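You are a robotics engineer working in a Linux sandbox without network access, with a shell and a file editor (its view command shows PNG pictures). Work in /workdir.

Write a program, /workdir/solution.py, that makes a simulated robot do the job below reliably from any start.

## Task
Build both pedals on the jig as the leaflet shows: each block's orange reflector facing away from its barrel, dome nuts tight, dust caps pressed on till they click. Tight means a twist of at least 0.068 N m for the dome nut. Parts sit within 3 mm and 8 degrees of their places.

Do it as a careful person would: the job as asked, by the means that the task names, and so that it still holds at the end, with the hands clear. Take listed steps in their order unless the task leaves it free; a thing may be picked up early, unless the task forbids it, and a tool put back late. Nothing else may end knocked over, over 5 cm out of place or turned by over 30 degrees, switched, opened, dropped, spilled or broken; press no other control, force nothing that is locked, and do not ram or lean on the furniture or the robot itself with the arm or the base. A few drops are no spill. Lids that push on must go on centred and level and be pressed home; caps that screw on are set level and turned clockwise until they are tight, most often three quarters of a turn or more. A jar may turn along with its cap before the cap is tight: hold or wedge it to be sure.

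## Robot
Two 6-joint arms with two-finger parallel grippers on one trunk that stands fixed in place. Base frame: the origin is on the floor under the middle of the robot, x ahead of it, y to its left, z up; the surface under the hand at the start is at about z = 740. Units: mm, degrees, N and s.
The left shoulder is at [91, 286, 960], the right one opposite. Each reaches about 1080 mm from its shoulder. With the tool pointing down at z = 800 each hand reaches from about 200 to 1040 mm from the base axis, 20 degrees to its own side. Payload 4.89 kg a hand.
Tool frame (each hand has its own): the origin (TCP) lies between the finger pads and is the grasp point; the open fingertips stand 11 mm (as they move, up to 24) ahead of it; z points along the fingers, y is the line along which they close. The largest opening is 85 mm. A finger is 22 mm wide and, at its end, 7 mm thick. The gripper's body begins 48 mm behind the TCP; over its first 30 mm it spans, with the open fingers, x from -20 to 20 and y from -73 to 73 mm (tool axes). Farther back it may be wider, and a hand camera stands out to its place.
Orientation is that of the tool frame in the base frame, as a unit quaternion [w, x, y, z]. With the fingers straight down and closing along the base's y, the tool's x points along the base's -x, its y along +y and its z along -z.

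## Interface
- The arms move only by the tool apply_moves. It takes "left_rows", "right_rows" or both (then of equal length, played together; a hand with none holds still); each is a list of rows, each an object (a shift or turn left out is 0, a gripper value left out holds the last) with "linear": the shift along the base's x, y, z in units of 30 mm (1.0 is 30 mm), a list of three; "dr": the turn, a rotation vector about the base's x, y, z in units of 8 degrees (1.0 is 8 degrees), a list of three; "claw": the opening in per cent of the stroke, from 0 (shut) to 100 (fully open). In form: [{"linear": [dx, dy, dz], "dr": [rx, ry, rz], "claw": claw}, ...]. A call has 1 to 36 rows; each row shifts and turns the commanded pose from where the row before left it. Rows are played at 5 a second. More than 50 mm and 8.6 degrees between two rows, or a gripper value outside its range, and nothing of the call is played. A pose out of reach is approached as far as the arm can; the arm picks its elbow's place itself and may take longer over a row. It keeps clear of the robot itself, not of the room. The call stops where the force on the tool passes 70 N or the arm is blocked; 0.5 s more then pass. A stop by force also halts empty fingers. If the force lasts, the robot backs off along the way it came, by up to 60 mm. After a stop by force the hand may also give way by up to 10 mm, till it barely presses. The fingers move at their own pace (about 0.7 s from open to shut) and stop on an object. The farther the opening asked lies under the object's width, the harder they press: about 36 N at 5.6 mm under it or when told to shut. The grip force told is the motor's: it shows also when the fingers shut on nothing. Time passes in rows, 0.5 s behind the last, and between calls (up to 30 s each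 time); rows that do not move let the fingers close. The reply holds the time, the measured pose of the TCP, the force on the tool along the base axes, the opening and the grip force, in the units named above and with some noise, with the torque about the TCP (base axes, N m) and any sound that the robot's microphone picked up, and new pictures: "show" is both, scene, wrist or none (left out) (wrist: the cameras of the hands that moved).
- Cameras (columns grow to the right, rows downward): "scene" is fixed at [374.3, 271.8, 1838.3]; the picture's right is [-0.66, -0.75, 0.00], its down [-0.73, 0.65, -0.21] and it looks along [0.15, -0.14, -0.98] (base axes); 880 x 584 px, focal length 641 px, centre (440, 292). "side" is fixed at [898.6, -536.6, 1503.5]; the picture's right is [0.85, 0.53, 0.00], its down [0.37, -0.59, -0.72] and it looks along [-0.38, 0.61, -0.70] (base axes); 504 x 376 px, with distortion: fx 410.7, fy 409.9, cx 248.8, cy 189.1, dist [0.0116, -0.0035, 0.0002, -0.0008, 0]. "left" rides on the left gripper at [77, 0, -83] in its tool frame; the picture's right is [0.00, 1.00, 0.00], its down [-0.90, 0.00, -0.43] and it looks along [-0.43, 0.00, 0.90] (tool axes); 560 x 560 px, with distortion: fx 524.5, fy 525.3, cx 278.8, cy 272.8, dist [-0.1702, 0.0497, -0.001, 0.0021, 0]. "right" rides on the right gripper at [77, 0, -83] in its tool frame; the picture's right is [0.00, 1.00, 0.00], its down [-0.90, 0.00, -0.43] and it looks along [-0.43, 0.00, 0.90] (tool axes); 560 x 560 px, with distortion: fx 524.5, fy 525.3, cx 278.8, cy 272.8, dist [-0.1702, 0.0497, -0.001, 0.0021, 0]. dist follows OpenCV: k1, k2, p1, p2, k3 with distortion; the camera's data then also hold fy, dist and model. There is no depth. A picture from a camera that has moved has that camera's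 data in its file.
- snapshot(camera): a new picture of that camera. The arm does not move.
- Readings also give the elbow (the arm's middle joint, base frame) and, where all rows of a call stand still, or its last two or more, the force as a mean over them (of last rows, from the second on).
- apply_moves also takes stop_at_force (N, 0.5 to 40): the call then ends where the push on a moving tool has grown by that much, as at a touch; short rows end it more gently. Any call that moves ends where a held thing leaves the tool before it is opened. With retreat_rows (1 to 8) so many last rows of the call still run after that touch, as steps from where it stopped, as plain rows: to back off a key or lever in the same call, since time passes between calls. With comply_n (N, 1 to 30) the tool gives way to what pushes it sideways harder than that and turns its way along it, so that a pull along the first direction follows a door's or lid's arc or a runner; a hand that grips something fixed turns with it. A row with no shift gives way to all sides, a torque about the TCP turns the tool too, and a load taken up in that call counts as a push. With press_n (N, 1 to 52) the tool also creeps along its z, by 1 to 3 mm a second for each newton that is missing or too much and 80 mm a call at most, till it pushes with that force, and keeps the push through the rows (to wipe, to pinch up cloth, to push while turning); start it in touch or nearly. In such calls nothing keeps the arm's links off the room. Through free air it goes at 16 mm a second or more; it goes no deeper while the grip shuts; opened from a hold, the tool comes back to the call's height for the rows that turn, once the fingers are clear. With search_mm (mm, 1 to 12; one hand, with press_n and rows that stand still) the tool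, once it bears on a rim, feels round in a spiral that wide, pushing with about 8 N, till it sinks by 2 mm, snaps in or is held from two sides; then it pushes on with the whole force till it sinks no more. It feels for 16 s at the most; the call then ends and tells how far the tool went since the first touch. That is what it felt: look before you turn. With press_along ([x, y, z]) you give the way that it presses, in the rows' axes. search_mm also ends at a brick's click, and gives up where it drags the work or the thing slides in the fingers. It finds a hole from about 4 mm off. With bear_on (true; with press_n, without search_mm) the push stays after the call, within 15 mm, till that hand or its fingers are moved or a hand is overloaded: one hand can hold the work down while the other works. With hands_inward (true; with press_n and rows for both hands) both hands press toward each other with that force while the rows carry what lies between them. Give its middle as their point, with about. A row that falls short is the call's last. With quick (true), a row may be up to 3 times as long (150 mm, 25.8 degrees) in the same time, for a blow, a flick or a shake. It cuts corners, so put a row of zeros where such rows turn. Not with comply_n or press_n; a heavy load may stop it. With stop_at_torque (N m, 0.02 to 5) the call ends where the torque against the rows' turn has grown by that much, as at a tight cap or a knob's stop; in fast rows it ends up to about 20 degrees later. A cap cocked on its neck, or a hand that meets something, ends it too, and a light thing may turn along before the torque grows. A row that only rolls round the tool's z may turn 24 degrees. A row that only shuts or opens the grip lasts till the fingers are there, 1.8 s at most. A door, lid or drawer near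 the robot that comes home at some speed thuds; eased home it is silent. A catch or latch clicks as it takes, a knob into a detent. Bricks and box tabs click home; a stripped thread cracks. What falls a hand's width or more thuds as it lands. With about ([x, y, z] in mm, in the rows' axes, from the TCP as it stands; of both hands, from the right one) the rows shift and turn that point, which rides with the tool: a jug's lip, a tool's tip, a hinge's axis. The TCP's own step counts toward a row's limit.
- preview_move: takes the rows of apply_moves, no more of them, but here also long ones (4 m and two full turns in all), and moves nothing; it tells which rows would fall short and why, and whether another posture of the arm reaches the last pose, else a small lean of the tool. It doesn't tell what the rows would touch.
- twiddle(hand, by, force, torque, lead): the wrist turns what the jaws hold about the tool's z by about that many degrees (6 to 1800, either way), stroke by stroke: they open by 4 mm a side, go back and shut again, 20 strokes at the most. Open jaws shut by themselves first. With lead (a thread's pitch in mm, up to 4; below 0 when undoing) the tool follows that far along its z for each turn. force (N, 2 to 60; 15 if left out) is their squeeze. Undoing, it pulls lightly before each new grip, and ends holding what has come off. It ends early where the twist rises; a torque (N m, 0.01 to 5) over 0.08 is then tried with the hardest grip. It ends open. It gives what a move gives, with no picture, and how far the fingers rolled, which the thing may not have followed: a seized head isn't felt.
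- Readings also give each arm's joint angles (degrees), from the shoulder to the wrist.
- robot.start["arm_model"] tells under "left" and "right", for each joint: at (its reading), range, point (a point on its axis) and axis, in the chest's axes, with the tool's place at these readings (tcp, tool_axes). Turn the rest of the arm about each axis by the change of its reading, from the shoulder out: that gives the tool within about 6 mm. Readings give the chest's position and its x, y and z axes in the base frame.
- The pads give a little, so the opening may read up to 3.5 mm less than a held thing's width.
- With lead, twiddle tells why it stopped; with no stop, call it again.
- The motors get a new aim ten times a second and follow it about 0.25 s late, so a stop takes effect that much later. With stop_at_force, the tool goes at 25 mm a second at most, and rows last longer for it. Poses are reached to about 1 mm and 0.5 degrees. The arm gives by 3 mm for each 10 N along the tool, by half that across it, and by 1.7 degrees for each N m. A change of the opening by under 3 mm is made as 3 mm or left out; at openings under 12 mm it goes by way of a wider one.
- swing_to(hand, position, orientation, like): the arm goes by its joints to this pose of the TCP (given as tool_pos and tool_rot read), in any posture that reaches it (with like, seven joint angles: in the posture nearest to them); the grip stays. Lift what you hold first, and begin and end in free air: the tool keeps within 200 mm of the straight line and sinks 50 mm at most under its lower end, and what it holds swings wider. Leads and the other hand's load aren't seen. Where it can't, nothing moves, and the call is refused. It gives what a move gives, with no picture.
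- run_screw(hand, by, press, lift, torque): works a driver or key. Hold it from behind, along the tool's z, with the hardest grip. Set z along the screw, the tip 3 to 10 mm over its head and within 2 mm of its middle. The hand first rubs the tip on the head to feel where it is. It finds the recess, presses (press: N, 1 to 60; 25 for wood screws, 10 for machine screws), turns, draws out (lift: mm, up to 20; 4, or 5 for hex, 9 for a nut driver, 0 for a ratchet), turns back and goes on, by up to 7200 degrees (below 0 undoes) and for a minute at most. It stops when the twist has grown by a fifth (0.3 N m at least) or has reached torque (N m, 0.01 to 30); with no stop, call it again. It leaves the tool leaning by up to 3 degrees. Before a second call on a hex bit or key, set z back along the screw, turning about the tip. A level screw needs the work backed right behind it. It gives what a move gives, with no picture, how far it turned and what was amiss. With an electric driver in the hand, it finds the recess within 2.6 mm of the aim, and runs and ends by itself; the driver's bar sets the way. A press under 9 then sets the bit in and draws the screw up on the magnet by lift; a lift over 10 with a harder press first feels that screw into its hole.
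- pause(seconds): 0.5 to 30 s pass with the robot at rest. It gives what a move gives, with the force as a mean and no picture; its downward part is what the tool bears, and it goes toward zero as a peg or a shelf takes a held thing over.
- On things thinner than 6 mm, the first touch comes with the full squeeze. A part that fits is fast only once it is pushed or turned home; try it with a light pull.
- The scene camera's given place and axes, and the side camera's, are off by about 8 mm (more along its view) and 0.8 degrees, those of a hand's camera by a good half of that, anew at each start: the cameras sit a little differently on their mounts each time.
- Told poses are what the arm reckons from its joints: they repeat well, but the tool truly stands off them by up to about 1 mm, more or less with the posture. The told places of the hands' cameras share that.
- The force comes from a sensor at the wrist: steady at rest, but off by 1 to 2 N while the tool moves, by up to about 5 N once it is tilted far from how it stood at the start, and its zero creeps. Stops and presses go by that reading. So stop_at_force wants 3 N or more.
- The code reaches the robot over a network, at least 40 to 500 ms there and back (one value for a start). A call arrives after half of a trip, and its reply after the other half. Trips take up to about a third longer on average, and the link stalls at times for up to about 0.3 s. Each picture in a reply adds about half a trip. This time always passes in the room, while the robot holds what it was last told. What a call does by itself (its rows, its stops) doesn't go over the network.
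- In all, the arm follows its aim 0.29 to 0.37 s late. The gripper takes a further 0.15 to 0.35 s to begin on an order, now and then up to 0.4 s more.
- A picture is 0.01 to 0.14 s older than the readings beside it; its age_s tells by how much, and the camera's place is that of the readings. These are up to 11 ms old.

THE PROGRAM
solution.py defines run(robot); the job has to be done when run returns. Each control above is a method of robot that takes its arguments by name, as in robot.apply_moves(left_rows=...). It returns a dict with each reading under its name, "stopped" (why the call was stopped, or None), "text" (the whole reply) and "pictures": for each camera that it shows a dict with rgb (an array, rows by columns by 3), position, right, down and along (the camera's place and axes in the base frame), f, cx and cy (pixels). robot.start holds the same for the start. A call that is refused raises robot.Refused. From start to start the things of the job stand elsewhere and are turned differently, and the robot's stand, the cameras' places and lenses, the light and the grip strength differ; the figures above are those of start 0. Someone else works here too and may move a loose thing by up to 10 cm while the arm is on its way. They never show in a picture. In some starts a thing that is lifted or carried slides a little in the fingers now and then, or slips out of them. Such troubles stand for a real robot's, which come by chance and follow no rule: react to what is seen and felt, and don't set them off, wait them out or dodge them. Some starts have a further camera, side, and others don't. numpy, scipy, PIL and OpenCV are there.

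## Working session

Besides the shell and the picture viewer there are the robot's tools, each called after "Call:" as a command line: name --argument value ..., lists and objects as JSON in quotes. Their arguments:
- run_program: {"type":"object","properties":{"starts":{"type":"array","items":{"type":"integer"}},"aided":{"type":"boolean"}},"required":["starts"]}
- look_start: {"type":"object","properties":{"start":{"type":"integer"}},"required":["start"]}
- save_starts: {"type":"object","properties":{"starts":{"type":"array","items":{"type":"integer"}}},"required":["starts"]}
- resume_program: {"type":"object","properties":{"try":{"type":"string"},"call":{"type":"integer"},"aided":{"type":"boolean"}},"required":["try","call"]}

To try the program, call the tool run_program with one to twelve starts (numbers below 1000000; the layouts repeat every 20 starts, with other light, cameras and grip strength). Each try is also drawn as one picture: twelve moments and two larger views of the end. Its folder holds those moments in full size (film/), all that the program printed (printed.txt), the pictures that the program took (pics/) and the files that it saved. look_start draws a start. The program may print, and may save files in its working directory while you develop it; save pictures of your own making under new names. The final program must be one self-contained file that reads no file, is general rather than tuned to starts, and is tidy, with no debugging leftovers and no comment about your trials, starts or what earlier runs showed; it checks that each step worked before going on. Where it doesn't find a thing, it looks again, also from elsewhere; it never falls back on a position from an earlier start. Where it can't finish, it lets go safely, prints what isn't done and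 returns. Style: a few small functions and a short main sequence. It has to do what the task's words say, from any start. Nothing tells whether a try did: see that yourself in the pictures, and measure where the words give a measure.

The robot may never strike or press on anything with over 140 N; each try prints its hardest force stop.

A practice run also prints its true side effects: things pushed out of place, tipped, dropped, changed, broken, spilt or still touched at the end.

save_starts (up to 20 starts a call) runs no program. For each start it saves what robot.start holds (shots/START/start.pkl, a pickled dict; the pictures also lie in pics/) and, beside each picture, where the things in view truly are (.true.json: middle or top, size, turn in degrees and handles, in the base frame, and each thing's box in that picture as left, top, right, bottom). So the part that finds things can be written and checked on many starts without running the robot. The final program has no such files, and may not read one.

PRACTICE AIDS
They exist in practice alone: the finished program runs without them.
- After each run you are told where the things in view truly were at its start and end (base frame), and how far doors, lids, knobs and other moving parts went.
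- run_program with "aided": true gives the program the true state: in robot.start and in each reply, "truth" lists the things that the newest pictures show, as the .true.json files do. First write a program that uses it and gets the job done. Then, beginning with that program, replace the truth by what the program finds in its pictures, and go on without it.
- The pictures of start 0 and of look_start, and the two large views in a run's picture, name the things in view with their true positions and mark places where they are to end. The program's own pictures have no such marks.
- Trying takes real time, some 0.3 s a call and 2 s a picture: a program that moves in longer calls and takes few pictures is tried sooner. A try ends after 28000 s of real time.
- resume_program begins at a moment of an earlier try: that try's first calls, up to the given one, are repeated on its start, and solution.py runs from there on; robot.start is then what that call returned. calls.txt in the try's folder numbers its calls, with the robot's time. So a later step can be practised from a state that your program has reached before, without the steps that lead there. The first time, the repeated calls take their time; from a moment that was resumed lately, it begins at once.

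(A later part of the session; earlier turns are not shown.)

```bash
cd /workdir && cat src/c_*.py src/d_*.py
```

```text
# ---------------------------------------------------------------- seeing

PACKING = np.float32(128)


def packed(image):
    """The image in fixed point, to save memory; sample() reads it."""
    return (image * PACKING).round().astype(np.int16)


def sample(image, pixels):
    pixels = np.ascontiguousarray(pixels, np.float32)
    return cv2.remap(image, pixels if pixels.ndim == 3 else pixels[None], None, cv2.INTER_LINEAR,
                     borderMode=cv2.BORDER_REPLICATE) / PACKING


def blurred(image, by):
    return cv2.GaussianBlur(np.asarray(image, np.float32), (0, 0), by)


class View:
    """A picture with its camera's pose, and the things known to stand in front of the camera."""

    def __init__(self, picture, pose, covers=()):
        self.pose, self.covers = pose, list(covers)
        self.focal = np.array([picture["f"], picture.get("fy", picture["f"])])
        self.middle = np.array([picture["cx"], picture["cy"]])
        self.dist = np.array(picture.get("dist", np.zeros(5)), float)
        self.rgb, self.maps = picture["rgb"], {}
        self.size = np.array(self.rgb.shape[1::-1])
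        self.tone = packed(12 * np.sqrt(blurred(self.rgb, 0.8) + 10))  # lifts the faint edges on dark rubber

    @property
    def eye(self):
        return self.pose[:3, 3]

    def pixels(self, points):
        q = put(inv(self.pose), points)
        x, y = np.moveaxis(q[..., :2] / q[..., 2:].clip(1e-3), -1, 0)
        k1, k2, p1, p2, k3 = self.dist
        r = (x * x + y * y).clip(0, 1.2)
        scale = 1 + r * (k1 + r * (k2 + r * k3))
        return np.stack([x * scale + 2 * p1 * x * y + p2 * (r + 2 * x * x),
                         y * scale + 2 * p2 * x * y + p1 * (r + 2 * y * y)], -1) * self.focal + self.middle

    def inside(self, pixels):
        return ((pixels > 2) & (pixels < self.size - 3)).all(-1)

    def shows(self, points, others=()):
        """Which of the points are in the picture, with nothing in front of them."""
        shown = self.inside(self.pixels(points))
        for cover in [*self.covers, *others]:
            if shown.any():
                back = inv(cover.pose)
                shown[shown] = ~cover.shape.hides(put(back, self.eye), put(back, points[shown]))
        return shown

    def paint(self, name):
        """Where the picture has this colour, from 0 to 1."""
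        if name not in self.maps:
            smooth = blurred(self.rgb, 1.3)
            r, g, b = np.moveaxis(np.log(smooth + 8), -1, 0)
            level = np.log(np.percentile(smooth.max(2), 70) + 8)
            margins = {
                "green": lambda: [g - r - 0.17, g - b + 0.08],
                "blue": lambda: [b - g - 0.3, b - r - 0.5],
                "brass": lambda: [g - b - 0.45, 0.45 - (r - g)],
                "orange": lambda: [r - b - 0.38, r - g - 0.12],
                "black": lambda: [level - 0.3 - np.maximum(r, g), 0.2 - abs(g - r), 0.45 - abs(b - g)],
                "steel": lambda: [0.3 - (g - r), 0.35 - (r - b), 0.3 - (b - g), g - level + 0.7],
            }[name]()
            self.maps[name] = packed((np.min(margins, 0) * 8 + 0.5).clip(0, 1))
        return self.maps[name]

    def grain(self, blur):
        if blur not in self.maps:
            self.maps[blur] = packed(grain_of(self.tone / PACKING, blur))
        return self.maps[blur]

    def edges(self, thing, others=()):
        """The thing's visible edge points, their normals in the picture, their lengths there, and their share."""
        shown = thing.shape.outline(put(inv(thing.pose), self.eye))
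        points = put(thing.pose, thing.shape.points[shown])
        strokes = self.pixels(points + 0.1 * thing.shape.strokes[shown] @ thing.pose[:3, :3].T) - self.pixels(points)
        lengths = norm(strokes, axis=1) + 1e-9
        free = self.shows(points, others)
        normals = strokes[:, ::-1] * [1, -1] / lengths[:, None]
        return points[free], normals[free], 10 * lengths[free], free.mean()

    def nearest_edges(self, points, normals, reach):
        """The picture's edge next to each point, along its normal, and that edge's strength."""
        steps = span(reach + 1, 0.5)
        pixels = self.pixels(points)
        profile = sample(self.tone, pixels[:, None] + steps[:, None] * normals[:, None])
        slope = norm(profile[:, 2:] - profile[:, :-2], axis=2)
        before, here, after, steps = slope[:, :-2], slope[:, 1:-1], slope[:, 2:], steps[2:-2]
        peaks = np.sqrt(here) * (here >= before) * (here >= after) * np.exp(-0.5 * (steps / reach) ** 2)
        best = np.arange(len(points)), peaks.argmax(1)
        bend = np.minimum(before[best] - 2 * here[best] + after[best], -1e-6)
        offset = steps[best[1]] + 0.25 * ((before[best] - after[best]) / bend).clip(-1, 1)
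        return pixels + offset[:, None] * normals, (here[best] / 7).clip(0, 1) ** 2 * (peaks[best] > 0)


def camera_pose(picture):
    pose = frame(*picture["position"])
    pose[:3, :3] = Rotation.from_matrix(np.array([picture[k] for k in ("right", "down", "along")]).T).as_matrix()
    return pose


def grain_of(image, blur):
    """Strength and direction of the edges, as the cosine and sine of the doubled angle."""
    dx, dy = (cv2.Sobel(image, -1, *order, scale=1 / 8) for order in ((1, 0), (0, 1)))
    xx, yy, xy = (blurred(cv2.transform(a * b, np.ones((1, 3))), blur) for a, b in ((dx, dx), (dy, dy), (dx, dy)))
    return np.dstack([xx - yy, 2 * xy]) / (xx + yy + 3 + 3 * np.median((xx + yy)[::4, ::4]))[..., None]


def doubled(normals):
    return np.c_[normals[:, 0] ** 2 - normals[:, 1] ** 2, 2 * normals[:, 0] * normals[:, 1]]


def match(thing, views, others=(), shifts=np.zeros((1, 3)), blur=0.7):
    """How well the thing's edges agree with the pictures' (up to 1), for each shift of it."""
    total, length, seen = np.zeros(len(shifts)), 1e-9, 0.0
    for view in views:
        points, normals, lengths, share = view.edges(thing, others)
        if share:
            points, normals, lengths = (rows[::int(max(blur - 1, 1))] for rows in (points, normals, lengths))
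            grain = sample(view.grain(blur), view.pixels(points + shifts[:, None]))
            total += (grain * doubled(normals) * lengths[:, None]).sum((1, 2))
            length, seen = length + lengths.sum(), seen + share
    return total / length * min(1.0, seen / (0.4 * min(len(views), 3)))


def painted(points, paints, views, others=()):
    """The share of these colours at the points, and how many of them were seen."""
    seen = [np.max([sample(view.paint(name), view.pixels(points))[0] for name in paints], 0)[view.shows(points, others)]
            for view in views]
    seen = np.concatenate([[], *seen])
    return seen.sum() / max(len(seen), 1), len(seen)


def ranked(entries):
    """Entries that begin with a score, the best first."""
    return sorted(entries, key=lambda entry: -entry[0])


def scan(thing, poses, shifts, views, others=(), blur=1.2):
    """The best match among the poses, each tried at all the shifts."""
    found = []
    for pose in poses:
        scores = match(Thing(thing.shape, pose), views, others, shifts, blur)
        found.append((scores.max(), frame(*shifts[scores.argmax()]) @ pose))
    return replace(thing, pose=ranked(found)[0][1])


def refine(things, views, slack, others=(), axes=np.eye(4), reaches=(4, 3, 2, 1.5)):
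    """Moves the things as one, to fit the edges. slack: how freely they shift along and turn about the axes."""
    pivot = frame(*things[0].centre)
    pivot[:3, :3] = axes[:3, :3]
    slack, state = np.array(slack, float), np.zeros(6)

    def motion(amounts):
        x, y, z, roll, pitch, yaw = amounts * slack
        return pivot @ frame(x, y, z, yaw, pitch, roll) @ inv(pivot)

    def misses(amounts):
        moved = motion(amounts)
        return np.concatenate([((view.pixels(put(moved, points)) - found) * normals).sum(1)
                               for view, points, normals, found, _ in pairs])

    for reach in reaches:
        group, pairs = [thing.moved(motion(state)) for thing in things], []
        for view, thing in product(views, group):
            points, normals, lengths, _ = view.edges(thing, [*others, *(t for t in group if t is not thing)])
            if len(points):
                found, strength = view.nearest_edges(points, normals, reach)
                pairs.append((view, put(inv(motion(state)), points), normals, found, strength * lengths / 8))
        if not pairs:
            break
        miss, step = misses(state), np.zeros(6)
        slopes = np.array([(misses(state + 0.01 * e) - miss) / 0.01 for e in np.eye(6)]).T
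        for _ in range(4):
            weights = np.concatenate([pair[4] for pair in pairs]) / (1 + (3 * (miss + slopes @ step) / reach) ** 2)
            step = -np.linalg.solve(slopes.T @ (slopes * weights[:, None]) + np.eye(6), slopes.T @ (weights * miss) + state)
        state += step
    return [thing.moved(motion(state)) for thing in things]


def find_board(pictures):
    """The kit's rough pose in the base frame, from the green of its board."""
    views = [View(picture, camera_pose(picture)) for picture in pictures]
    xs, ys = np.arange(100, 1400, 5.0), np.arange(-900, 900, 5.0)
    ground = grid(xs, ys, [TABLE_HEIGHT + BOARD_THICKNESS]).reshape(len(xs), len(ys), 3)
    green = sum(sample(view.paint("green") - 0.25, view.pixels(ground)) * view.inside(view.pixels(ground)) for view in views)
    found = []
    for yaw in span(60, 1.5):
        local = put(frame(yaw=-yaw), grid(span(450, 5), span(450, 5))).reshape(181, 181, 3)
        cover = cv2.filter2D(green, -1, (abs(local[..., :2]) < BOARD_SIZE / 2).all(2).astype(np.float32),
                             borderType=cv2.BORDER_CONSTANT)
        found.append((cover.max() * 25 / BOARD_SIZE.prod(), ground.reshape(-1, 3)[cover.argmax()], yaw))
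    share, middle, yaw = ranked(found)[0]
    if share < 0.25:
        raise Trouble("the board is not in sight")
    return frame(*middle, yaw) @ frame(*-BOARD_MIDDLE)


def plan_grain(views, plane, fineness):
    """The views' edges, laid on a level grid of points and averaged, on a finer grid."""
    def fine(values):
        return cv2.resize(values.astype(np.float32), None, fx=fineness, fy=fineness)

    grain, weight = 0.0, 0.3
    for view in views:
        pixels = view.pixels(plane)
        nearness = fine(view.inside(pixels) * (300 / norm(plane - view.eye, axis=2)) ** 2)[..., None]
        grain, weight = grain + grain_of(sample(view.tone, fine(pixels)), 0.8) * nearness, weight + nearness
    return grain / weight


def likely_places(kind, attitude, views, around=(0, 0), within=700.0, cell=1.25):
    """The part at this pitch and roll, wherever its outline shows on the table, the board or the jig; the best first."""
    pose = Thing(kind.shape, frame(0, 0, 0, 0, *attitude)).grounded().pose
    shown = kind.shape.outline(put(inv(pose), 1e5 * UP))
    points, strokes = put(pose, kind.shape.points[shown]), kind.shape.strokes[shown] @ pose[:3, :3].T
    points, strokes = (rows[norm(strokes[:, :2], axis=1) > 2 * abs(strokes[:, 2])] for rows in (points, strokes))
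    lengths, reach = norm(strokes, axis=1)[:, None], int(norm(points[:, :2], axis=1).max() / cell) + 2
    found = []
    for level, middle, size in SUPPORTS:
        xs, ys = (np.arange(max(m - s / 2 - 15, a - within), min(m + s / 2 + 15, a + within), 4 * cell)
                  for m, s, a in zip(middle, size, around))
        if min(len(xs), len(ys)) < 3:
            continue
        grain = plan_grain(views, grid(xs, ys, [level + np.median(points[:, 2])]).reshape(len(xs), -1, 3), 4)
        best = yaws = np.zeros(grain.shape[:2], np.float32)
        for yaw in np.arange(0, 360 if abs(pose[2, 2]) < 0.7 else kind.period or 1, 7.5):
            turn, kernel = frame(yaw=yaw), np.zeros((2 * reach + 1, 2 * reach + 1, 2), np.float32)
            cells = (put(turn, points) / cell + reach + 0.5).astype(int)
            np.add.at(kernel, (cells[:, 0], cells[:, 1]), doubled(put(turn, strokes) * [1, -1, 0] / lengths) * lengths)
            score = sum(cv2.filter2D(grain[..., k], -1, kernel[..., k]) for k in (0, 1)) / lengths.sum()
            best, yaws = np.maximum(best, score), np.where(score > best, yaw, yaws)
        for i, j in np.argwhere((best == cv2.dilate(best, np.ones((15, 15), np.uint8))) & (best > 0.1)):
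            x, y = xs[0] + cell * (i - 1.5), ys[0] + cell * (j - 1.5)
            if level in (support(x, y, 0), support(x, y, 5)):
                found.append((best[i, j], Thing(kind.shape, frame(x, y, level, yaws[i, j]) @ pose, kind)))
    return [part for _, part in ranked(found)[:150]]


def likely_tumbles(kind, views, around, within):
    """The part in all attitudes, each where it matches best with its lowest corner down; the best first."""
    shifts = np.array([(x, y, support(*around + (x, y))) for x, y in product(span(within, 6), repeat=2)])
    found = []
    for pitch, yaw in product(span(80, 20), range(0, 360, 20)):
        for roll in np.linspace(0, 180, int(9 * np.cos(np.radians(pitch))) + 1):
            part = Thing(kind.shape, frame(0, 0, 0, yaw, pitch, roll), kind).grounded().moved(frame(*around))
            scores = match(part, views, (), shifts, 5)
            found.append((scores.max(), part.moved(frame(*shifts[scores.argmax()]))))
    return [part for _, part in ranked(found)]


def colouring(part, views, others=()):
    """The share of the part that has its proper colour."""
    paints = (part.kind.paint, "orange") if part.kind is BLOCK else (part.kind.paint,)
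    return painted(put(part.pose, part.shape.core), paints, views, others)[0]


def plausible(parts, count, views, others):
    """The first so many of the parts that have room where they are, and show the right colour."""
    return list(islice((part for part in parts if not part.overlaps(others) and colouring(part, views, others) > 0.25), count))


def belief(part, views, others=()):
    return match(part, views, others)[0] * min(1.0, colouring(part, views, others) / 0.45)


def settle(part, views, others, within=3.0):
    """The part at the pose nearby that fits the views best."""
    turns = span(within * 2, 6) if part.kind.period or abs(part.pose[2, 2]) < 0.7 else [0]
    part = scan(part, [part.turned(turn).pose for turn in turns], grid(span(within, 1), span(within, 1)), views, others)
    return refine([part], views, (3, 3, 0.5, 0.5, 0.5, 5), others)[0]


def propped(part, views, others):
    """The part at the tilt and place nearby that fit the views best, as when it leans on something."""
    for blur, turn, shift in ((4, 10, 4), (4, 10, 4), (3, 6, 3), (2, 4, 2), (1.2, 2, 1)):
        poses = [part.turned(*turns).pose for turns in product((-turn, 0, turn), repeat=3)]
        part = scan(part, poses, grid(*[span(2 * shift, shift)] * 3), views, others, blur)
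    return refine([part], views, (3, 3, 3, 5, 5, 5), others)[0]


def reflector_shift(block, view):
    """How far to the side the reflector shows on the block's outward face; infinite if it does not show there."""
    across = span(16, 0.5)
    points = put(block.pose, grid([12.5], across, np.linspace(24, 54, 6))).reshape(len(across), -1, 3)
    orange = sample(view.paint("orange"), view.pixels(points)).mean(1)
    return orange @ across / orange.sum() if orange.mean() > 0.2 else np.inf


# ---------------------------------------------------------------- moving

CRUISE = SPINDLE_TOP + 25  # nothing on the bench but the leaflet is this high


class Arm:
    """One arm: its latest readings, its moves and its camera."""
    STROKE, WRIST, KNUCKLE, SIDESTEP, LENGTH = 85.0, 242.0, 100.0, 133.8, 817.0

    def __init__(self, robot, name, kit):
        self.robot, self.name, self.side = robot, name, 1 if name == "left" else -1
        self.kit = kit  # the kit's pose in the base frame, as this arm reckons it
        self.base = np.add(robot.start["chest position"], robot.start["arm_model"][name]["point"][0])
        self.reply, self.heard = robot.start, ""
        self.load = None  # the part that it carries, with its pose in the tool frame
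        self.mount = inv(self.sight(robot.start)) @ camera_pose(robot.start["pictures"][name])

    def read(self, name):
        return np.array(self.reply[f"{self.name}_{name}"], float)

    @property
    def gap(self):
        return float(self.read("finger_gap"))

    @property
    def holding(self):
        return self.gap > 4.5 and self.read("gripper_force") > 8

    @property
    def tool(self):
        return self.tool_in(self.reply)

    def tool_in(self, reply):
        pose = frame(*reply[f"{self.name}_tool_pos"])
        pose[:3, :3] = Rotation.from_quat(np.roll(reply[f"{self.name}_tool_rot"], -1)).as_matrix()
        return inv(self.kit) @ pose

    def sight(self, reply):
        """The TCP with the told axes of the camera, which are finer than those of the tool."""
        pose = camera_pose(reply["pictures"][self.name])
        pose[:3, 3] = reply[f"{self.name}_tool_pos"]
        return pose

    def posture(self, tool):
        """For this pose of the tool: the arm's spare length, and the twist of its last joint."""
        tool = self.kit @ tool
        wrist = tool[:3, 3] - self.WRIST * tool[:3, 2] - self.base
        heading = np.arctan2(wrist[1], wrist[0]) + self.side * np.arcsin(min(1, self.SIDESTEP / norm(wrist[:2])))
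        across = np.array([-np.sin(heading), np.cos(heading), 0])
        ahead = np.cross(tool[:3, 2], across)
        forearm_end = wrist + self.side * self.SIDESTEP * across - self.KNUCKLE * ahead / norm(ahead)
        return self.LENGTH - norm(forearm_end), -np.degrees(np.arctan2(*across @ tool[:3, :2]))

    def reaches(self, *tools):
        return all(spare > 12 and abs(twist) < 160 for spare, twist in map(self.posture, tools))

    def drawn_in(self, tool):
        """The nearest pose to this one that the arm reaches."""
        tool = tool @ frame(yaw=self.posture(tool)[1] - np.clip(self.posture(tool)[1], -150, 150))
        inward = put(inv(self.kit), self.base)[:2] - tool[:2, 3]
        while self.posture(tool)[0] < 10:
            tool = frame(*10 * inward / norm(inward)) @ tool
        return tool

    def rows(self, start, end, step, turn):
        """Rows from one pose to another, the wrist turning the way that it can."""
        twist = self.posture(end)[1] - self.posture(start)[1]
        if abs(twist) > 100:
            halfway = frame(*(end - start)[:3, 3] / 2) @ start @ frame(yaw=-twist / 2)
            return self.rows(start, halfway, step, turn) + self.rows(halfway, end, step, turn)
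        start, end = self.kit @ start, self.kit @ end
        shift = (end - start)[:3, 3]
        spin = Rotation.from_matrix(end[:3, :3] @ start[:3, :3].T).as_rotvec(degrees=True)
        n = int(np.ceil(max(norm(shift) / step, norm(spin) / turn) - 1e-6))
        return [{"linear": list(shift / n / 30), "dr": list(spin / n / 8)} for _ in range(n)]

    def play(self, rows, **options):
        """Plays the rows; returns why they were stopped, if they were."""
        for i in range(0, max(len(rows), 1), 36):
            try:
                self.reply = self.robot.apply_moves(**{f"{self.name}_rows": rows[i:i + 36] or [{}]}, **options)
            except self.robot.Refused as refusal:
                raise Trouble(f"a move was refused ({refusal})") from None
            self.heard += self.reply["text"].partition("heard:")[2].partition("\n")[0]
            if self.reply["stopped"]:
                break
        return self.reply["stopped"]

    def move(self, *poses, step=45.0, turn=8.0):
        """Moves through free air."""
        starts = (self.tool, *poses)
        stopped = self.play([row for a, b in zip(starts, poses) for row in self.rows(a, b, step, turn)])
        if stopped:
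            raise Trouble(stopped)

    def feel(self, pose, step=5.0, force=5.0):
        """Moves gently; true if something was touched on the way."""
        return bool(self.play(self.rows(self.tool, pose, step, 8.0), stop_at_force=force))

    def sink(self, height, step, force=5.0):
        """Feels its way straight down, yielding to the sides; true if it got to this height."""
        for _ in range(8):
            before = self.tool[2, 3]
            if before <= height or not self.feel(raised(self.tool, height - before), step, force):
                return True
            if before - self.tool[2, 3] < 0.7:
                break
        return False

    def travel(self, target, hanging=30.0):
        """Moves over the spindles and in front of the leaflet; hanging: how far hand or load reach below the TCP."""
        def way_up(pose):
            rise = max(0.0, CRUISE + hanging - pose[2, 3])
            way = [self.drawn_in(raised(pose, by)) for by in (min(rise, 90), rise)]
            return [*way, frame(x=min(0.0, 125 - way[1][0, 3])) @ way[1]]

        self.move(*way_up(self.tool), *way_up(target)[::-1], target)

    def jaws(self, gap):
        if abs(gap - self.gap) > 1:
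            self.play([{"claw": 100 * min(gap, self.STROKE) / self.STROKE}])

    def release(self):
        """Opens the fingers if they press on anything, and takes the hand straight up."""
        self.load = None
        if self.read("gripper_force") > 8:
            self.jaws(self.gap + 8.5)
        if self.tool[2, 3] < CRUISE + 10:
            self.move(self.drawn_in(raised(self.tool, CRUISE + 20 - self.tool[2, 3])), step=20)

    def view(self, reply):
        hand = hand_at(self.tool_in(reply), reply[f"{self.name}_finger_gap"])
        return View(reply["pictures"][self.name], inv(self.kit) @ self.sight(reply) @ self.mount, [hand])

    def look(self, pose=None):
        if pose is not None:
            self.travel(self.drawn_in(pose))
        self.play([], show="wrist")
        return self.view(self.reply)

    def park(self):
        aside = inv(self.kit) @ frame(330, self.side * 520, self.kit[2, 3] + 300) @ DOWN
        if norm((self.tool - aside)[:3, 3]) > 20:
            self.travel(aside)


def aim(target, at, yaw=0.0, pitch=0.0):
    """The pose of the tool that has the target at this point of the tool frame."""
    return frame(*target, yaw, pitch) @ DOWN @ frame(*-np.array(at, float))


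def calibrate(arm):
    """Finds how the camera truly sits on the hand, from all-round views of an outer plate."""
    def fitted(plate, view, within):
        plate = scan(plate, [plate.pose], grid(span(within, 2), span(within, 2)), [view], blur=2.0)
        return refine([plate], [view], (10, 10, 10, 3, 3, 5), reaches=(6, 4, 3, 2, 1.5, 1.5))[0]

    def misses(state):
        for view, sight in zip(views, sights):
            view.pose = sight @ arm.mount @ frame(*state[:6])
        return np.ravel([view.pixels(put(plate.pose @ frame(*state[6:]), OUTER.shape.corners)) for view in views]) - seen

    side, (x, y, z, _) = arm.side, OUTER.rests[0]
    view = arm.look(aim((x, side * y, z), (-40, 0, 270)))
    plates = [fitted(plate, view, 4) for plate in likely_places(OUTER, (0, 0), [view])[:5]]
    plate = max(plates, key=lambda plate: belief(plate, [view]), default=None)
    if not plate or belief(plate, [view]) < 0.65:
        raise Trouble("no outer plate in sight")
    shots = [(view, plate)]
    for at, yaw, pitch in (((-40, 0, 125), 0, -28), ((0, 0, 125), 0, 28), ((0, 40, 130), -80, 0), ((-60, -70, 240), -80, 0),
                           ((-90, 60, 240), 110, 0), ((0, -40, 130), 110, 0)):
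        arm.move(arm.drawn_in(aim(plate.centre, at, side * yaw, pitch)))
        view = arm.look()
        shots.append((view, fitted(plate, view, 20)))
    views, plates = zip(*[(view, plate) for view, plate in shots if belief(plate, [view]) > 0.6])
    sights = [view.pose @ inv(arm.mount) for view in views]
    seen = np.ravel([view.pixels(put(plate.pose, OUTER.shape.corners)) for view, plate in zip(views, plates)])
    fit = least_squares(misses, np.zeros(10), loss="soft_l1", f_scale=0.5)
    if len(views) < 6 or fit.fun.std() > 1.5:
        raise Trouble("the views of the outer plate disagree")
    arm.mount = arm.mount @ frame(*fit.x[:6])
```

```bash
cd /workdir && cat src/e_*.py
```

```text
# ---------------------------------------------------------------- knowing where things are

SURE = 0.7  # a part that matches this well needs no closer look


@dataclass(eq=False)
class Pedal:
    pose: np.ndarray  # under its spindle, turned as its inner plate is
    parts: list = field(default_factory=list)

    def place(self, kind, offset):
        """The pose that a part has in this pedal; a block's reflector faces outward."""
        return self.pose @ frame(0, offset, kind.seat, {OUTER: 90, BLOCK: 90 * np.sign(offset)}.get(kind, 0))

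    def fitted(self, kind):
        return [part for part in self.parts if part.kind is kind]

    def has(self, kind, offset):
        return any(norm((part.pose - self.place(kind, offset))[:2, 3]) < 10 for part in self.fitted(kind))

    def ready_for(self, kind):
        return all(self.has(earlier, offset) for earlier in STEPS[:STEPS.index(kind)] for offset in earlier.offsets)

    def measure(self, views, others):
        """Finds the spindle and the pedal's turn about it anew."""
        jig, = refine([JIG.moved(frame(*self.pose[:2, 3] - self.spindle))], views, (1, 1, 0, 0, 0, 0), [*others, *self.parts])
        self.shift(frame(*jig.pose[:2, 3] + self.spindle - self.pose[:2, 3]))
        if len(self.parts) > 1:
            parts = refine(self.parts, views, (0.4, 0.4, 0, 0, 0, 3), others, reaches=(8, 6, 4, 3, 2, 1.5))
            turn = unpack(parts[0].pose @ inv(self.parts[0].pose))[3]
            self.shift(self.pose @ frame(yaw=turn) @ inv(self.pose))

    @property
    def spindle(self):
        return np.array([0.0, SPINDLE_Y * np.sign(self.pose[1, 3])])

    def shift(self, motion):
        for thing in (self, *self.parts):
            thing.pose = motion @ thing.pose


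class Bench:
    """The arms, the loose parts as last seen, and the pedals as far as they are built."""

    def __init__(self, robot):
        kit = find_board(robot.start["pictures"].values())
        self.arms = [Arm(robot, name, kit) for name in ("left", "right")]
        self.pedals = [Pedal(frame(y=y)) for y in (SPINDLE_Y, -SPINDLE_Y)]
        self.leaflet, self.loose = LEAFLET, []
        self.lost_at = None  # where the part that is missing was last
        self.doubts = []  # (belief, part): poor matches, taken up only if the search finds nothing better
        self.misses = []  # (part, pose of the tool) for each try at a part that has failed

    def things(self, *but):
        fitted = [part for pedal in self.pedals for part in pedal.parts]
        return [thing for thing in (JIG, PLINTH, RESTS, self.leaflet, *self.loose, *fitted) if thing not in but]

    def missing(self, kind):
        return 2 * len(kind.offsets) - sum(thing.kind is kind for thing in self.things())

    def misses_on(self, part):
        return sum(norm(part.centre - missed.centre) < 6 for missed, _ in self.misses)

    def vacancies(self, kind):
        return [(pedal, offset) for pedal, offset in product(self.pedals, kind.offsets) if not pedal.has(kind, offset)]

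    def use(self, arm):
        """Gives this arm the bench to itself."""
        self.arms[arm is self.arms[0]].park()
        return arm

    def nearest_arm(self, point):
        return self.use(max(self.arms, key=lambda arm: arm.posture(frame(*point[:2], 250) @ DOWN)[0]))

    def overview(self, arm):
        """Pictures of the arm's half of the board, with the readings."""
        replies = []
        for x, y, yaw in ((-100, 90, 0), (-100, 290, 0), (-100, 470, 0), (0, 420, -80), (40, 380, 0), (0, 200, 80)):
            arm.look(frame(x, arm.side * y, 260, arm.side * yaw) @ DOWN)
            replies.append(arm.reply)
        return replies

    def survey(self):
        """Calibrates each arm against the kit, then finds the leaflet and all the parts."""
        views = []
        for arm in self.arms:
            self.use(arm).jaws(arm.STROKE)
            calibrate(arm)
            replies = self.overview(arm)
            near = [arm.view(reply) for reply in replies]
            rests = scan(RESTS, [frame(yaw=yaw) for yaw in (-1.5, 0, 1.5)], grid(span(24, 2), span(24, 2), span(6, 6)),
                         near[:2], blur=2.0)
            rests, _ = refine([rests, JIG.moved(rests.pose)], near, (5, 5, 5, 0, 0, 1), reaches=(6, 4, 3, 2, 1.5))
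            if match(JIG.moved(rests.pose), near) < 0.3:
                raise Trouble("the jig is not in sight")
            arm.kit = arm.kit @ rests.pose
            views += [arm.view(reply) for reply in replies]
        self.leaflet = scan(LEAFLET, [frame(y=y) for y in span(150, 50)], grid(span(16, 2), span(24, 2)), views, blur=2.0)
        self.loose = []
        for kind in STEPS:
            for part in on_rests(kind):
                seen = settle(part, views, self.things(), 1 if kind is NUT else 3)
                if belief(seen, views, self.things()) > kind.plain and not seen.overlaps(self.loose):
                    self.loose.append(part if kind is NUT else seen)
        for kind in STEPS:
            if self.missing(kind):
                self.search(kind, views)

    def slid_on(self, kind, views):
        """Parts of this kind on the spindles and rods that are waiting for one, turned as the views suggest."""
        parts = [Thing(kind.shape, raised(pedal.place(kind, offset), height), kind)
                 for pedal, offset in self.vacancies(kind) if pedal.ready_for(kind) for height in {0, kind.early}]
        return [scan(part, [part.turned(yaw).pose for yaw in span(kind.period / 2, 5)], grid([0]), views, self.things())
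                for part in parts]

    def guesses(self, kind, views, *region):
        """How a part of this kind may lie, by what the views show: (belief, part), the best first."""
        others, solid = self.things(), self.things(RESTS)
        parts = on_rests(kind) + self.slid_on(kind, views)
        for attitude in ((0, 0), *kind.lying):
            parts += plausible(likely_places(kind, attitude, views, *region), 8, views, others)
        parts += [part.turned(180) for part in parts if kind in (NUT, CAP) and abs(part.pose[2, 2]) < 0.7]
        parts = [settle(part, views, others, 3 if part.upright else 6) for part in parts]
        found = [(belief(part, views, others), part) for part in parts if not part.overlaps(solid)]
        if region and kind is not NUT and not any(score > SURE + 0.1 for score, _ in found):
            parts = [propped(part, views, solid) for part in plausible(likely_tumbles(kind, views, *region), 8, views, self.loose)]
            found += [(belief(part, views, solid) - 0.03, part) for part in parts
                      if abs(part.pose[2, 2]) < np.cos(np.radians(5)) and not part.overlaps(self.loose)]
        return ranked((score * 0.9 ** self.misses_on(part), part) for score, part in found)

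    def search(self, kind, views, *region):
        """Notes the missing parts of this kind that show in the views; doubtful ones are examined from close by."""
        examined = []
        for score, part in self.guesses(kind, views, *region):
            spot = part.centre[:2]
            if not self.missing(kind) or len(examined) == (3 if region else 6):
                break
            if part.overlaps(self.loose) or any(norm(spot - other) < 20 for other in examined):
                continue
            if score < SURE:
                examined.append(spot)
                score, part = [*self.guesses(kind, list(self.views_round(spot)), spot, 42), (0.0, part)][0]
            print("    seen", kind.name, spot.round(), round(score, 2), part.centre.round(), round(np.degrees(np.arccos(part.pose[2, 2].clip(-1, 1)))))
            if score > kind.plain + 0.12:
                self.loose.append(part)
            elif score > 0.75 * kind.plain:
                self.doubts.append((score, part))

    def search_near(self, kind, point):
        self.search(kind, list(self.views_round(point)), point[:2], 162)

    def views_round(self, point, yaws=(0, 120, -120)):
        """Views of a point from several sides, taken as they are asked for; the hand stays off the leaflet."""
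        arm = self.nearest_arm(point)
        arm.jaws(arm.STROKE)
        for yaw in yaws:
            yield arm.look(aim((min(point[0], 150), point[1], 0), (-70, 0, 195), yaw))

    def find(self, kind, near):
        """The nearest loose part of this kind; one that is missing is looked for where it was, then everywhere."""
        self.doubts = []
        if self.missing(kind) and self.lost_at is not None:
            self.search_near(kind, self.lost_at)
        for arm in self.arms[::1 if self.lost_at is None or self.lost_at[1] > 0 else -1]:
            if self.missing(kind):
                self.use(arm).jaws(arm.STROKE)
                views = [arm.view(reply) for reply in self.overview(arm)]
                views += [arm.look(frame(x, arm.side * y, 260) @ DOWN) for x, y in ((-60, 600), (-260, 380), (-260, 120))]
                self.search(kind, views)
        if self.missing(kind):
            self.loose += [part for _, part in ranked(self.doubts) if not part.overlaps(self.loose)][:1]
        parts = [part for part in self.loose if part.kind is kind]
        if not parts:
            raise Trouble(f"no {kind.name} is in sight")
        return min(parts, key=lambda part: norm(part.centre - near))

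    def lose(self, part):
        self.loose.remove(part)
        self.lost_at = part.centre

    def recheck(self, part, views):
        """Measures a loose part again; a nut is too small to be measured from one side."""
        others = self.things(part)
        seen = settle(part, views, others, 2 if part.kind is NUT else 6)
        print("    recheck", part.kind.name, round(belief(seen, views, others), 2), (seen.centre - part.centre).round(1))
        if belief(seen, views, others) < 0.75 * part.kind.plain:
            self.lose(part)
            self.misses.append((part, part.pose))
            raise Trouble(f"the {part.kind.name} is not where it was")
        if part.kind is not NUT:
            part.pose = seen.pose

    def face_reflector(self, block):
        """Turns the block's frame so that its x points out of the reflector; false if that does not show."""
        corner = wrap(unpack(block.pose)[3] + 45, 90)
        for view in self.views_round(block.centre, wrap(corner + np.array([0, 180, 90, -90]))):
            self.recheck(block, [view])
            for face in (block.pose @ frame(yaw=yaw) for yaw in (0, 90, 180, 270)):
                share, count = painted(put(face, REFLECTOR), ("orange",), [view], self.things(block))
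                if put(inv(face), view.eye)[0] > 55 and count >= 6 and share > 0.6:
                    block.pose = face
                    return True
        return False
```

```bash
cd /workdir && cat src/f_*.py
```

```text
# ---------------------------------------------------------------- choosing a grip

@dataclass
class Plan:
    arm: Arm
    tool: np.ndarray  # the tool's pose on the part
    grip: np.ndarray  # the same in the part's frame, the part taken end for end if that suits better
    width: float
    opening: float
    short: float  # how far above its pose the hand may come to rest on something
    goal: np.ndarray = None  # where the part is let go


def hanging(kind):
    """How far a held part can reach below the TCP."""
    return kind.grip + fingertip(kind.width) + 5


def stands_up(kind, lean):
    """Whether a part can be stood up with the tool leaning so far from its axis; a squat one rights itself."""
    return abs(lean) < (70 if kind in (NUT, CAP) else 50)


@lru_cache(None)
def grips(kind, fitting):
    """The ways to hold a part, to fit it or else to lay it down anew: (cost, width, the tool's pose in its frame)."""
    def grip(spot, width, side):
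        return spot @ frame(side, 0, 4 - fingertip(width))

    yaws, leans, sides = np.arange(0, 360, kind.period or 15), span(22.5, 22.5), (0, 7.5, -7.5)
    if fitting and kind is NUT:
        leans = sides = [0]
    if not fitting:
        yaws, leans = np.arange(0, 360, 30 if kind is NUT else kind.period or 7.5), span(135, 22.5)
        sides += (18, -18, 30, -30) if kind is OUTER else ()
    handles = [(0, kind.width, 0, yaws)]
    if not fitting and kind is INNER:  # by one rod
        handles += [(25, 6, y, range(0, 360, 30)) for y in (ROD_Y, -ROD_Y)]
    ways = [(cost + abs(lean) / 8 + abs(side) ** 0.7 * 2 + 30 * (not stands_up(kind, lean)), width,
             grip(frame(0, y, kind.grip + 4, yaw, lean) @ DOWN, width, side))
            for cost, width, y, turns in handles for yaw, lean, side in product(turns, leans, sides)]
    if not fitting and kind in (BARREL, BLOCK):  # by its ends
        length = 2 * kind.shape.centre[2]
        ways += [(45 + abs(side), length, grip(frame(0, 0, length / 2, yaw, 90) @ DOWN @ frame(yaw=turn), length, side))
                 for yaw, turn, side in product(yaws, (90, -90), sides)]
    return ways


def effort(arm, tool, kind):
    """How awkward this pose is for the arm; infinite if it is out of reach."""
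    if tool[2, 2] > -0.57 or abs(tool[2, 1]) > 0.5 or not arm.reaches(tool, raised(tool, 90)):
        return np.inf
    stretched = not arm.reaches(raised(tool, CRUISE + hanging(kind) - tool[2, 3]))
    outward = put(tool, [0, 0, -100])[:2] - (-100, 150 * arm.side)
    return abs(arm.posture(tool)[1]) / 90 + norm(outward) / 100 + 2 * stretched + 20 * abs(tool[2, 1])


def plan(bench, part, goals=()):
    """The best way to take the part, to one of the goals if there are any; None if there is no way."""
    kind, others, known = part.kind, bench.things(part), {}

    def crowding(tool, width, opening):
        key = (tool.round(1) + 0).tobytes(), opening
        if key not in known:
            hand = hand_at(tool @ frame(z=fingertip(width) - fingertip(opening)), opening)
            gap = clearance(hand, others, 8.0) if clearance(hand, [ROOM, part], 1.0) > 0.3 else 0
            known[key] = 12 / gap - 1.5 if gap > 0.7 else np.inf
        return known[key]

    starts, ways = [part.pose], []
    if kind in (BARREL, BLOCK, BEARING, OUTER):
        starts.append(part.pose @ frame(z=2 * kind.shape.centre[2], roll=180))
    shorts = [short for short in (0, 2, 4, 7, 11) if short <= 2 or not goals and short < part.centre[2] - part.bottom]
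    for (cost, width, grip), start, arm in product(grips(kind, bool(goals)), starts, bench.arms):
        tool = start @ grip
        cost += effort(arm, tool, kind)
        if cost < np.inf:
            cost += 6 * sum(norm((tool - missed) @ [0, 20, 20, 1]) < 12 for _, missed in bench.misses)
            ways += [(-cost - narrow / 3 - 4 * short, Plan(arm, tool, grip, width, width + 14 - narrow, short))
                     for narrow, short in product((0, 6), shorts)]
    best, most = None, -np.inf
    for merit, way in ranked(ways):
        if merit <= most:
            break
        merit -= crowding(raised(way.tool, way.short), way.width, way.opening)
        if goals and merit > most:
            bonus, way.goal = ranked((-effort(way.arm, goal @ way.grip, kind)
                                      - crowding(goal @ way.grip, way.width, way.width + 8), goal) for goal in goals)[0]
            merit += bonus
        if merit > most:
            best, most = way, merit
    return best


# ---------------------------------------------------------------- handling parts

def hover(bench, arm, tool):
    """Takes the open hand to just above this pose, clear of everything."""
    above = raised(tool, max(135 - tool[2, 3], 50))
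    while clearance(hand_at(above, arm.STROKE), bench.things()) < 8 and above[2, 3] < CRUISE + 50:
        above = raised(above, 10)
    bench.use(arm).jaws(arm.STROKE)
    arm.travel(above)


def take(bench, part, way):
    """Looks at the part from just above, grips it and lifts it a little."""
    def missed(why):
        bench.misses.append((part, tool))
        return Trouble(f"the {kind.name} {why}")

    arm, kind, grip = way.arm, part.kind, inv(part.pose) @ way.tool
    hover(bench, arm, way.tool)
    bench.recheck(part, [arm.look()])
    tool = part.pose @ grip
    if norm((tool - way.tool) @ [0, 20, 0, 1]) > 4:
        raise Trouble(f"the {kind.name} has shifted")
    bench.lose(part)
    arm.jaws(way.opening)
    arm.move(raised(tool, arm.tool[2, 3] - tool[2, 3]))
    if arm.feel(tool) and arm.tool[2, 3] > tool[2, 3] + way.short + 3.5:
        raise missed("is in the way of the fingers")
    arm.jaws(0)
    if not arm.holding or not -3.8 < arm.gap - way.width < 2.5:
        raise missed("is not in the fingers")
    x, _, z = put(inv(arm.tool), tool[:3, 3])
    if arm.feel(raised(arm.tool, 20), 4, 10):
        raise missed("does not come up")
    arm.load = Thing(kind.shape, frame(x, 0, z) @ inv(way.grip), kind)


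def drag(bench, part):
    """Draws a part that cannot be gripped toward the open board, under the shut fingertips."""
    def room(way):
        return sum(clearance(part.moved(frame(*share * way)), others, 10) for share in (0.2, 0.5, 1)) - norm(top + way - OPEN) / 10

    def merit(arm, tool):
        hands = [hand_at(frame(*share * way) @ tool, 0) for share in (0, 0.5, 1)]
        return 3 * min(clearance(hand, [ROOM, *others], 6) for hand in hands) - effort(arm, tool, part.kind)

    others = bench.things(part)
    top = max(put(part.pose, part.shape.points), key=lambda point: point[2] - norm(point - part.centre) / 10)
    way = max((put(frame(yaw=yaw), (35, 0, 0)) for yaw in range(0, 360, 15)), key=room)
    tools = [aim(top, (side, 0, fingertip(0)), yaw, lean) for yaw, side, lean in product(range(0, 360, 30), (0, 7, -7), (0, 20))]
    arm, tool = max(product(bench.arms, tools), key=lambda choice: merit(*choice))
    bench.lose(part)
    bench.misses.append((part, tool))
    if not arm.reaches(tool):
        raise Trouble(f"the {part.kind.name} is out of reach")
    hover(bench, arm, tool)
    arm.jaws(0)
    arm.feel(raised(tool, 8))
    if arm.feel(raised(tool, -5), step=1.5) and arm.tool[2, 3] < tool[2, 3] + 4:
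        arm.feel(frame(*way) @ arm.tool, force=15)
    arm.release()


def lay_down(bench, arm):
    """Puts the arm's load on a free spot of the board: upright if the grip allows, else lying toward the robot."""
    def merit(tool):
        part, hand = load.moved(tool), hand_at(tool, arm.gap + 8)
        room = min(clearance(thing, bench.things(), 30) for thing in (part, hand))
        return room - 10 * part.pose[0, 2] - 3 * effort(arm, tool, kind)

    load, kind = arm.load, arm.load.kind
    lean = np.degrees(np.arctan2(load.pose[0, 2], -load.pose[2, 2])) if abs(load.pose[1, 2]) < 0.7 else 0
    tilt = np.clip(lean if stands_up(kind, lean) else lean - np.copysign(90, lean), -45, 45)
    spot = max(OPEN + grid((0, 25, 45), span(300, 20)),
               key=lambda spot: clearance(Thing(NUT.shape, frame(*spot)), bench.things(), 70) - norm(spot - OPEN) / 20)
    tool = frame(pitch=tilt) @ DOWN
    tool = frame(*-load.moved(tool).centre[:2], -min(load.moved(tool).bottom, hand_at(tool, arm.gap).bottom)) @ tool
    tool = max((frame(*spot, yaw) @ tool for yaw in range(0, 360, 30)), key=merit)
    arm.travel(raised(tool, 110), hanging(kind))
    arm.move(raised(tool, 35), step=20)
    arm.feel(raised(tool, -8), step=3)
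    arm.release()
    bench.lost_at = spot


def put_aside(bench, part):
    way = plan(bench, part)
    if way and bench.misses_on(part) not in (2, 4, 6):
        take(bench, part, way)
        lay_down(bench, way.arm)
    else:
        print("  drag", part.kind.name, bool(way))
        drag(bench, part)


def free_hands(bench):
    """Lays down what a hand still carries, notes where a lost load was last, and takes the hands up."""
    for arm in bench.arms:
        if arm.load and arm.holding:
            lay_down(bench, arm)
        elif arm.load:
            bench.lost_at = arm.load.moved(arm.tool).centre
        arm.release()


def thread(bench, arm, pedal, offset, turn):
    """Lowers the arm's load by feel on to its spindle or rod, and returns its pose there."""
    kind, held = arm.load.kind, arm.load.pose
    entry = (ROD_TOP if offset else SPINDLE_TOP) - kind.seat

    def tool_at(height):
        return raised(pedal.place(kind, offset) @ turn, height) @ inv(held)

    def height():
        if not arm.holding:
            raise Trouble(f"the {kind.name} has slipped out of the fingers")
        return (arm.tool @ held)[2, 3] - kind.seat

    arm.travel(tool_at(entry + 30), hanging(kind))
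    for _ in range(2):
        pedal.measure([arm.look()], [arm.load.moved(arm.tool), *bench.things(JIG, *pedal.parts)])
        seat = tool_at(kind.early)[2, 3]
        for hop in ((0, 0), (1.3, 0), (-1.3, 0), (0, 1.3), (0, -1.3), (2.8, 0), (-2.8, 0)):
            arm.move(tool_at(entry + 9) @ frame(*hop), step=15)
            if arm.sink(max(tool_at(entry - 9)[2, 3], seat + 1.5), 1.5, 8) and arm.sink(seat + 5, 5, 8):
                if arm.feel(raised(arm.tool, seat - 3 - arm.tool[2, 3]), 1) and height() > kind.early + 1:
                    arm.sink(seat - 3, 1)
            print("    on", kind.name, hop, round(height() - kind.early, 1), (arm.tool - tool_at(0))[:2, 3].round(1))
            if height() < kind.early + (1.8 if kind is NUT else 7):
                arm.load = None
                return pedal.place(kind, offset) @ turn
            arm.move(raised(arm.tool, entry + 9 - height()), step=15)
        arm.move(tool_at(entry + 30), step=15)
    raise Trouble(f"the {kind.name} does not go on")


def grasp_nut(arm, tool):
    """Shuts the jaws on two flats of a nut on its rod; false if it is not there."""
    for turn in (0, 30):
        arm.jaws(NUT.width + 8)
        arm.move(tool @ frame(yaw=turn))
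        arm.jaws(0)
        if NUT.width - 2.5 < arm.gap < NUT.width + 0.8:
            return True
    return False


def tighten(bench, pedal, nut):
    """Runs the nut down stroke by stroke, then turns it on in small steps till the twist is well past tight."""
    def twist():
        return np.mean([(arm.play([]), arm.read("torque")[2])[1] for _ in range(3)])

    arm = bench.nearest_arm(nut.centre)
    look_over(bench, arm, pedal, 0)
    x, y, z, yaw = unpack(nut.pose)[:4]
    lowest = NUT.seat + NUT.grip + fingertip(NUT.width) + 0.4
    tool = frame(x, y, lowest + z - NUT.seat, wrap(yaw, 60)) @ DOWN
    arm.jaws(NUT.width + 8)
    arm.travel(raised(tool, 25))
    arm.feel(tool)
    zero = twist()
    for _ in range(14):
        if not grasp_nut(arm, tool):
            pedal.parts.remove(nut)
            bench.lost_at = nut.centre
            raise Trouble("a dome nut is not on its rod")
        rows = int((arm.posture(arm.tool)[1] + 152) // 20)
        sink = np.clip((arm.tool[2, 3] - lowest) / rows, 0, 20 / 360)
        if arm.play([{"linear": [0, 0, -sink / 30], "dr": [0, 0, -20 / 8]}] * rows, stop_at_torque=0.07):
            for _ in range(int(min(20, (arm.posture(arm.tool)[1] + 165) // 4))):
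                arm.play([{"dr": [0, 0, -4 / 8]}])
                if twist() - zero > 0.115 or arm.gap > NUT.width + 1.1:
                    print("  tight", round(twist() - zero, 3), arm.gap, round(arm.tool[2, 3] - lowest, 1))
                    nut.pose[2, 3] = NUT.seat
                    return arm.release()
        back = 60 * int((152 - arm.posture(arm.tool)[1]) // 60)
        tool = frame(x, y, max(arm.tool[2, 3] - 0.3, lowest), unpack(arm.tool @ DOWN)[3] + back) @ DOWN
        nut.pose[2, 3] = NUT.seat + max(tool[2, 3] - lowest, 0.1)
        arm.jaws(NUT.width + 8)
        arm.play([{"dr": [0, 0, 20 / 8]}] * (back // 20))
    raise Trouble("a dome nut does not get tight")


def press(arm, cap):
    """Pushes the cap down with the shut fingertips, a little harder each time, till it clicks."""
    top = arm.drawn_in(frame(*cap[:2, 3], CAP.seat + 17 + fingertip(0), unpack(arm.tool @ DOWN)[3]) @ DOWN)
    arm.jaws(0)
    arm.travel(raised(top, 20))
    zero = arm.read("wrist_force")[2]
    arm.feel(raised(top, -3), step=1.5)
    while "snap" not in arm.heard and arm.read("wrist_force")[2] - zero < 58 and arm.tool[2, 3] > top[2, 3] - 4:
        arm.play([{"linear": [0, 0, -1.5 / 30]}])
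    arm.move(raised(top, 40), step=15)
    if "snap" not in arm.heard:
        raise Trouble("the dust cap does not click")


# ---------------------------------------------------------------- the leaflet's steps

def in_place(part, place):
    """Whether a loose part already sits on its spindle or rod, turned the right way."""
    x, y, z, yaw = unpack(inv(place) @ part.pose)[:4]
    askew = abs(wrap(yaw, {INNER: 180, OUTER: 180, BLOCK: 360}.get(part.kind, 1)))
    return part.upright and np.hypot(x, y) < 4 and z < part.kind.early + 3 and askew < 6


def bring(bench, kind, pedal, offset):
    """Gets a part on to its place, laying it down anew first if it lies awkwardly; returns the arm and the pose."""
    place = pedal.place(kind, offset)
    turns = [0] if kind is BLOCK else range(0, 360, 180 if kind.period == 180 else 30)
    goals = [raised(place @ frame(yaw=turn), kind.early) for turn in turns]
    for _ in range(6):
        part = bench.find(kind, place[:3, 3])
        ready = part.upright and (kind is not BLOCK or bench.face_reflector(part))
        if ready and in_place(part, place):
            bench.loose.remove(part)
            return bench.nearest_arm(part.centre), place
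        way = ready and bench.misses_on(part) < 2 and plan(bench, part, goals)
        if way:
            take(bench, part, way)
            return way.arm, thread(bench, way.arm, pedal, offset, inv(raised(place, kind.early)) @ way.goal)
        print("  aside", kind.name, unpack(part.pose).round())
        put_aside(bench, part)
    raise Trouble(f"the {kind.name} cannot be stood up")


def look_over(bench, arm, pedal, yaw):
    """Measures the pedal anew, and returns the view of it."""
    arm.jaws(arm.STROKE)
    view = arm.look(aim(pedal.pose[:3, 3], (-25, 0, 215), yaw))
    pedal.measure([view], bench.things(JIG, *pedal.parts))
    return view


def fit(bench, kind, pedal, offset):
    """Puts a part into its place in the pedal, and checks by feel, sound or eye that it is there."""
    for arm in bench.arms:
        arm.heard = ""
    arm, pose = bring(bench, kind, pedal, offset)
    part, bench.lost_at = Thing(kind.shape, raised(pose, kind.early if kind is NUT else 0), kind), pose[:3, 3]
    arm.release()
    if kind is CAP and "snap" not in arm.heard:
        press(arm, pose)
    pedal.parts.append(part)
    view = look_over(bench, arm, pedal, unpack(arm.tool @ DOWN)[3])
    print("  seated", kind.name, arm.name, arm.reply["clock"], round(belief(part, [view], bench.things(part)), 2), unpack(pedal.pose)[[0, 1, 3]].round(1))
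    if kind not in (NUT, CAP) and belief(part, [view], bench.things(part)) < 0.22:
        pedal.parts.remove(part)
        raise Trouble(f"the {kind.name} is not in its place")


def turned_block(bench, pedal):
    """A block of the pedal whose reflector does not face outward, or None."""
    arm = bench.nearest_arm(pedal.pose[:3, 3])
    for block in pedal.fitted(BLOCK):
        view = look_over(bench, arm, pedal, unpack(block.pose)[3] + 180)
        print("  reflector", round(reflector_shift(block, view), 1))
        if abs(reflector_shift(block, view)) > 2.5:
            return block
    return None


def carry_out(bench, step):
    """Fills the empty places up to this step of the leaflet. A block that has turned is freed to be fitted again."""
    for kind in STEPS[:STEPS.index(step) + 1]:
        for pedal, offset in bench.vacancies(kind):
            fit(bench, kind, pedal, offset)
    for pedal in bench.pedals if step in (BLOCK, OUTER) else ():
        block = turned_block(bench, pedal)
        if block:
            for plate in pedal.fitted(OUTER):
                pedal.parts.remove(plate)
                bench.loose.append(plate)
                put_aside(bench, plate)
                bench.search_near(OUTER, bench.lost_at)
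            pedal.parts.remove(block)
            bench.lost_at = block.centre
            raise Trouble("a block has turned on its rod")


def square(bench, pedal):
    """Lines the pedal up with the jig and its blocks with the pedal, by closing the jaws on each of its ends."""
    pedal.shift(frame(*pedal.pose[:3, 3]) @ inv(pedal.pose))
    for block in pedal.fitted(BLOCK):
        way = plan(bench, block, [block.pose])
        if not way:
            raise Trouble("a pedal cannot be got at")
        arm = bench.use(way.arm)
        arm.jaws(way.opening)
        arm.travel(raised(way.tool, 55))
        if not arm.feel(way.tool):
            arm.jaws(0)
        arm.release()
    if turned_block(bench, pedal) or abs(unpack(pedal.pose)[3]) > 4:
        raise Trouble("a pedal is not in line with the jig")


def bolt_up(bench, pedal):
    """Tightens those of the pedal's nuts that are not yet tight."""
    carry_out(bench, NUT)
    for nut in pedal.fitted(NUT):
        if nut.pose[2, 3] > NUT.seat + 0.05:
            tighten(bench, pedal, nut)


def persist(bench, tries, step, *details):
    """Carries out the step; after trouble the hands are freed and it is tried again."""
    for left in reversed(range(tries)):
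        try:
            free_hands(bench)
            return step(bench, *details)
        except Trouble as trouble:
            print("TROUBLE", trouble, max(arm.reply["clock"] for arm in bench.arms))
            if not left:
                raise


def withdraw(bench):
    for arm in bench.arms:
        arm.park()


def run(robot):
    bench = Bench(robot)
    try:
        persist(bench, 3, Bench.survey)
        for step in STEPS[:-1]:
            persist(bench, 16, carry_out, step)
        for pedal in bench.pedals:
            persist(bench, 3, square, pedal)
            persist(bench, 10, bolt_up, pedal)
        persist(bench, 16, carry_out, CAP)
        for pedal in bench.pedals:
            persist(bench, 3, square, pedal)
    except Trouble as trouble:
        unfitted = [f"{len(bench.vacancies(kind))} x {kind.name}" for kind in STEPS if bench.vacancies(kind)]
        print(f"Not done: {trouble}. Not fitted: {', '.join(unfitted) or 'nothing'}.")
    with suppress(Trouble):
        persist(bench, 3, withdraw)
```

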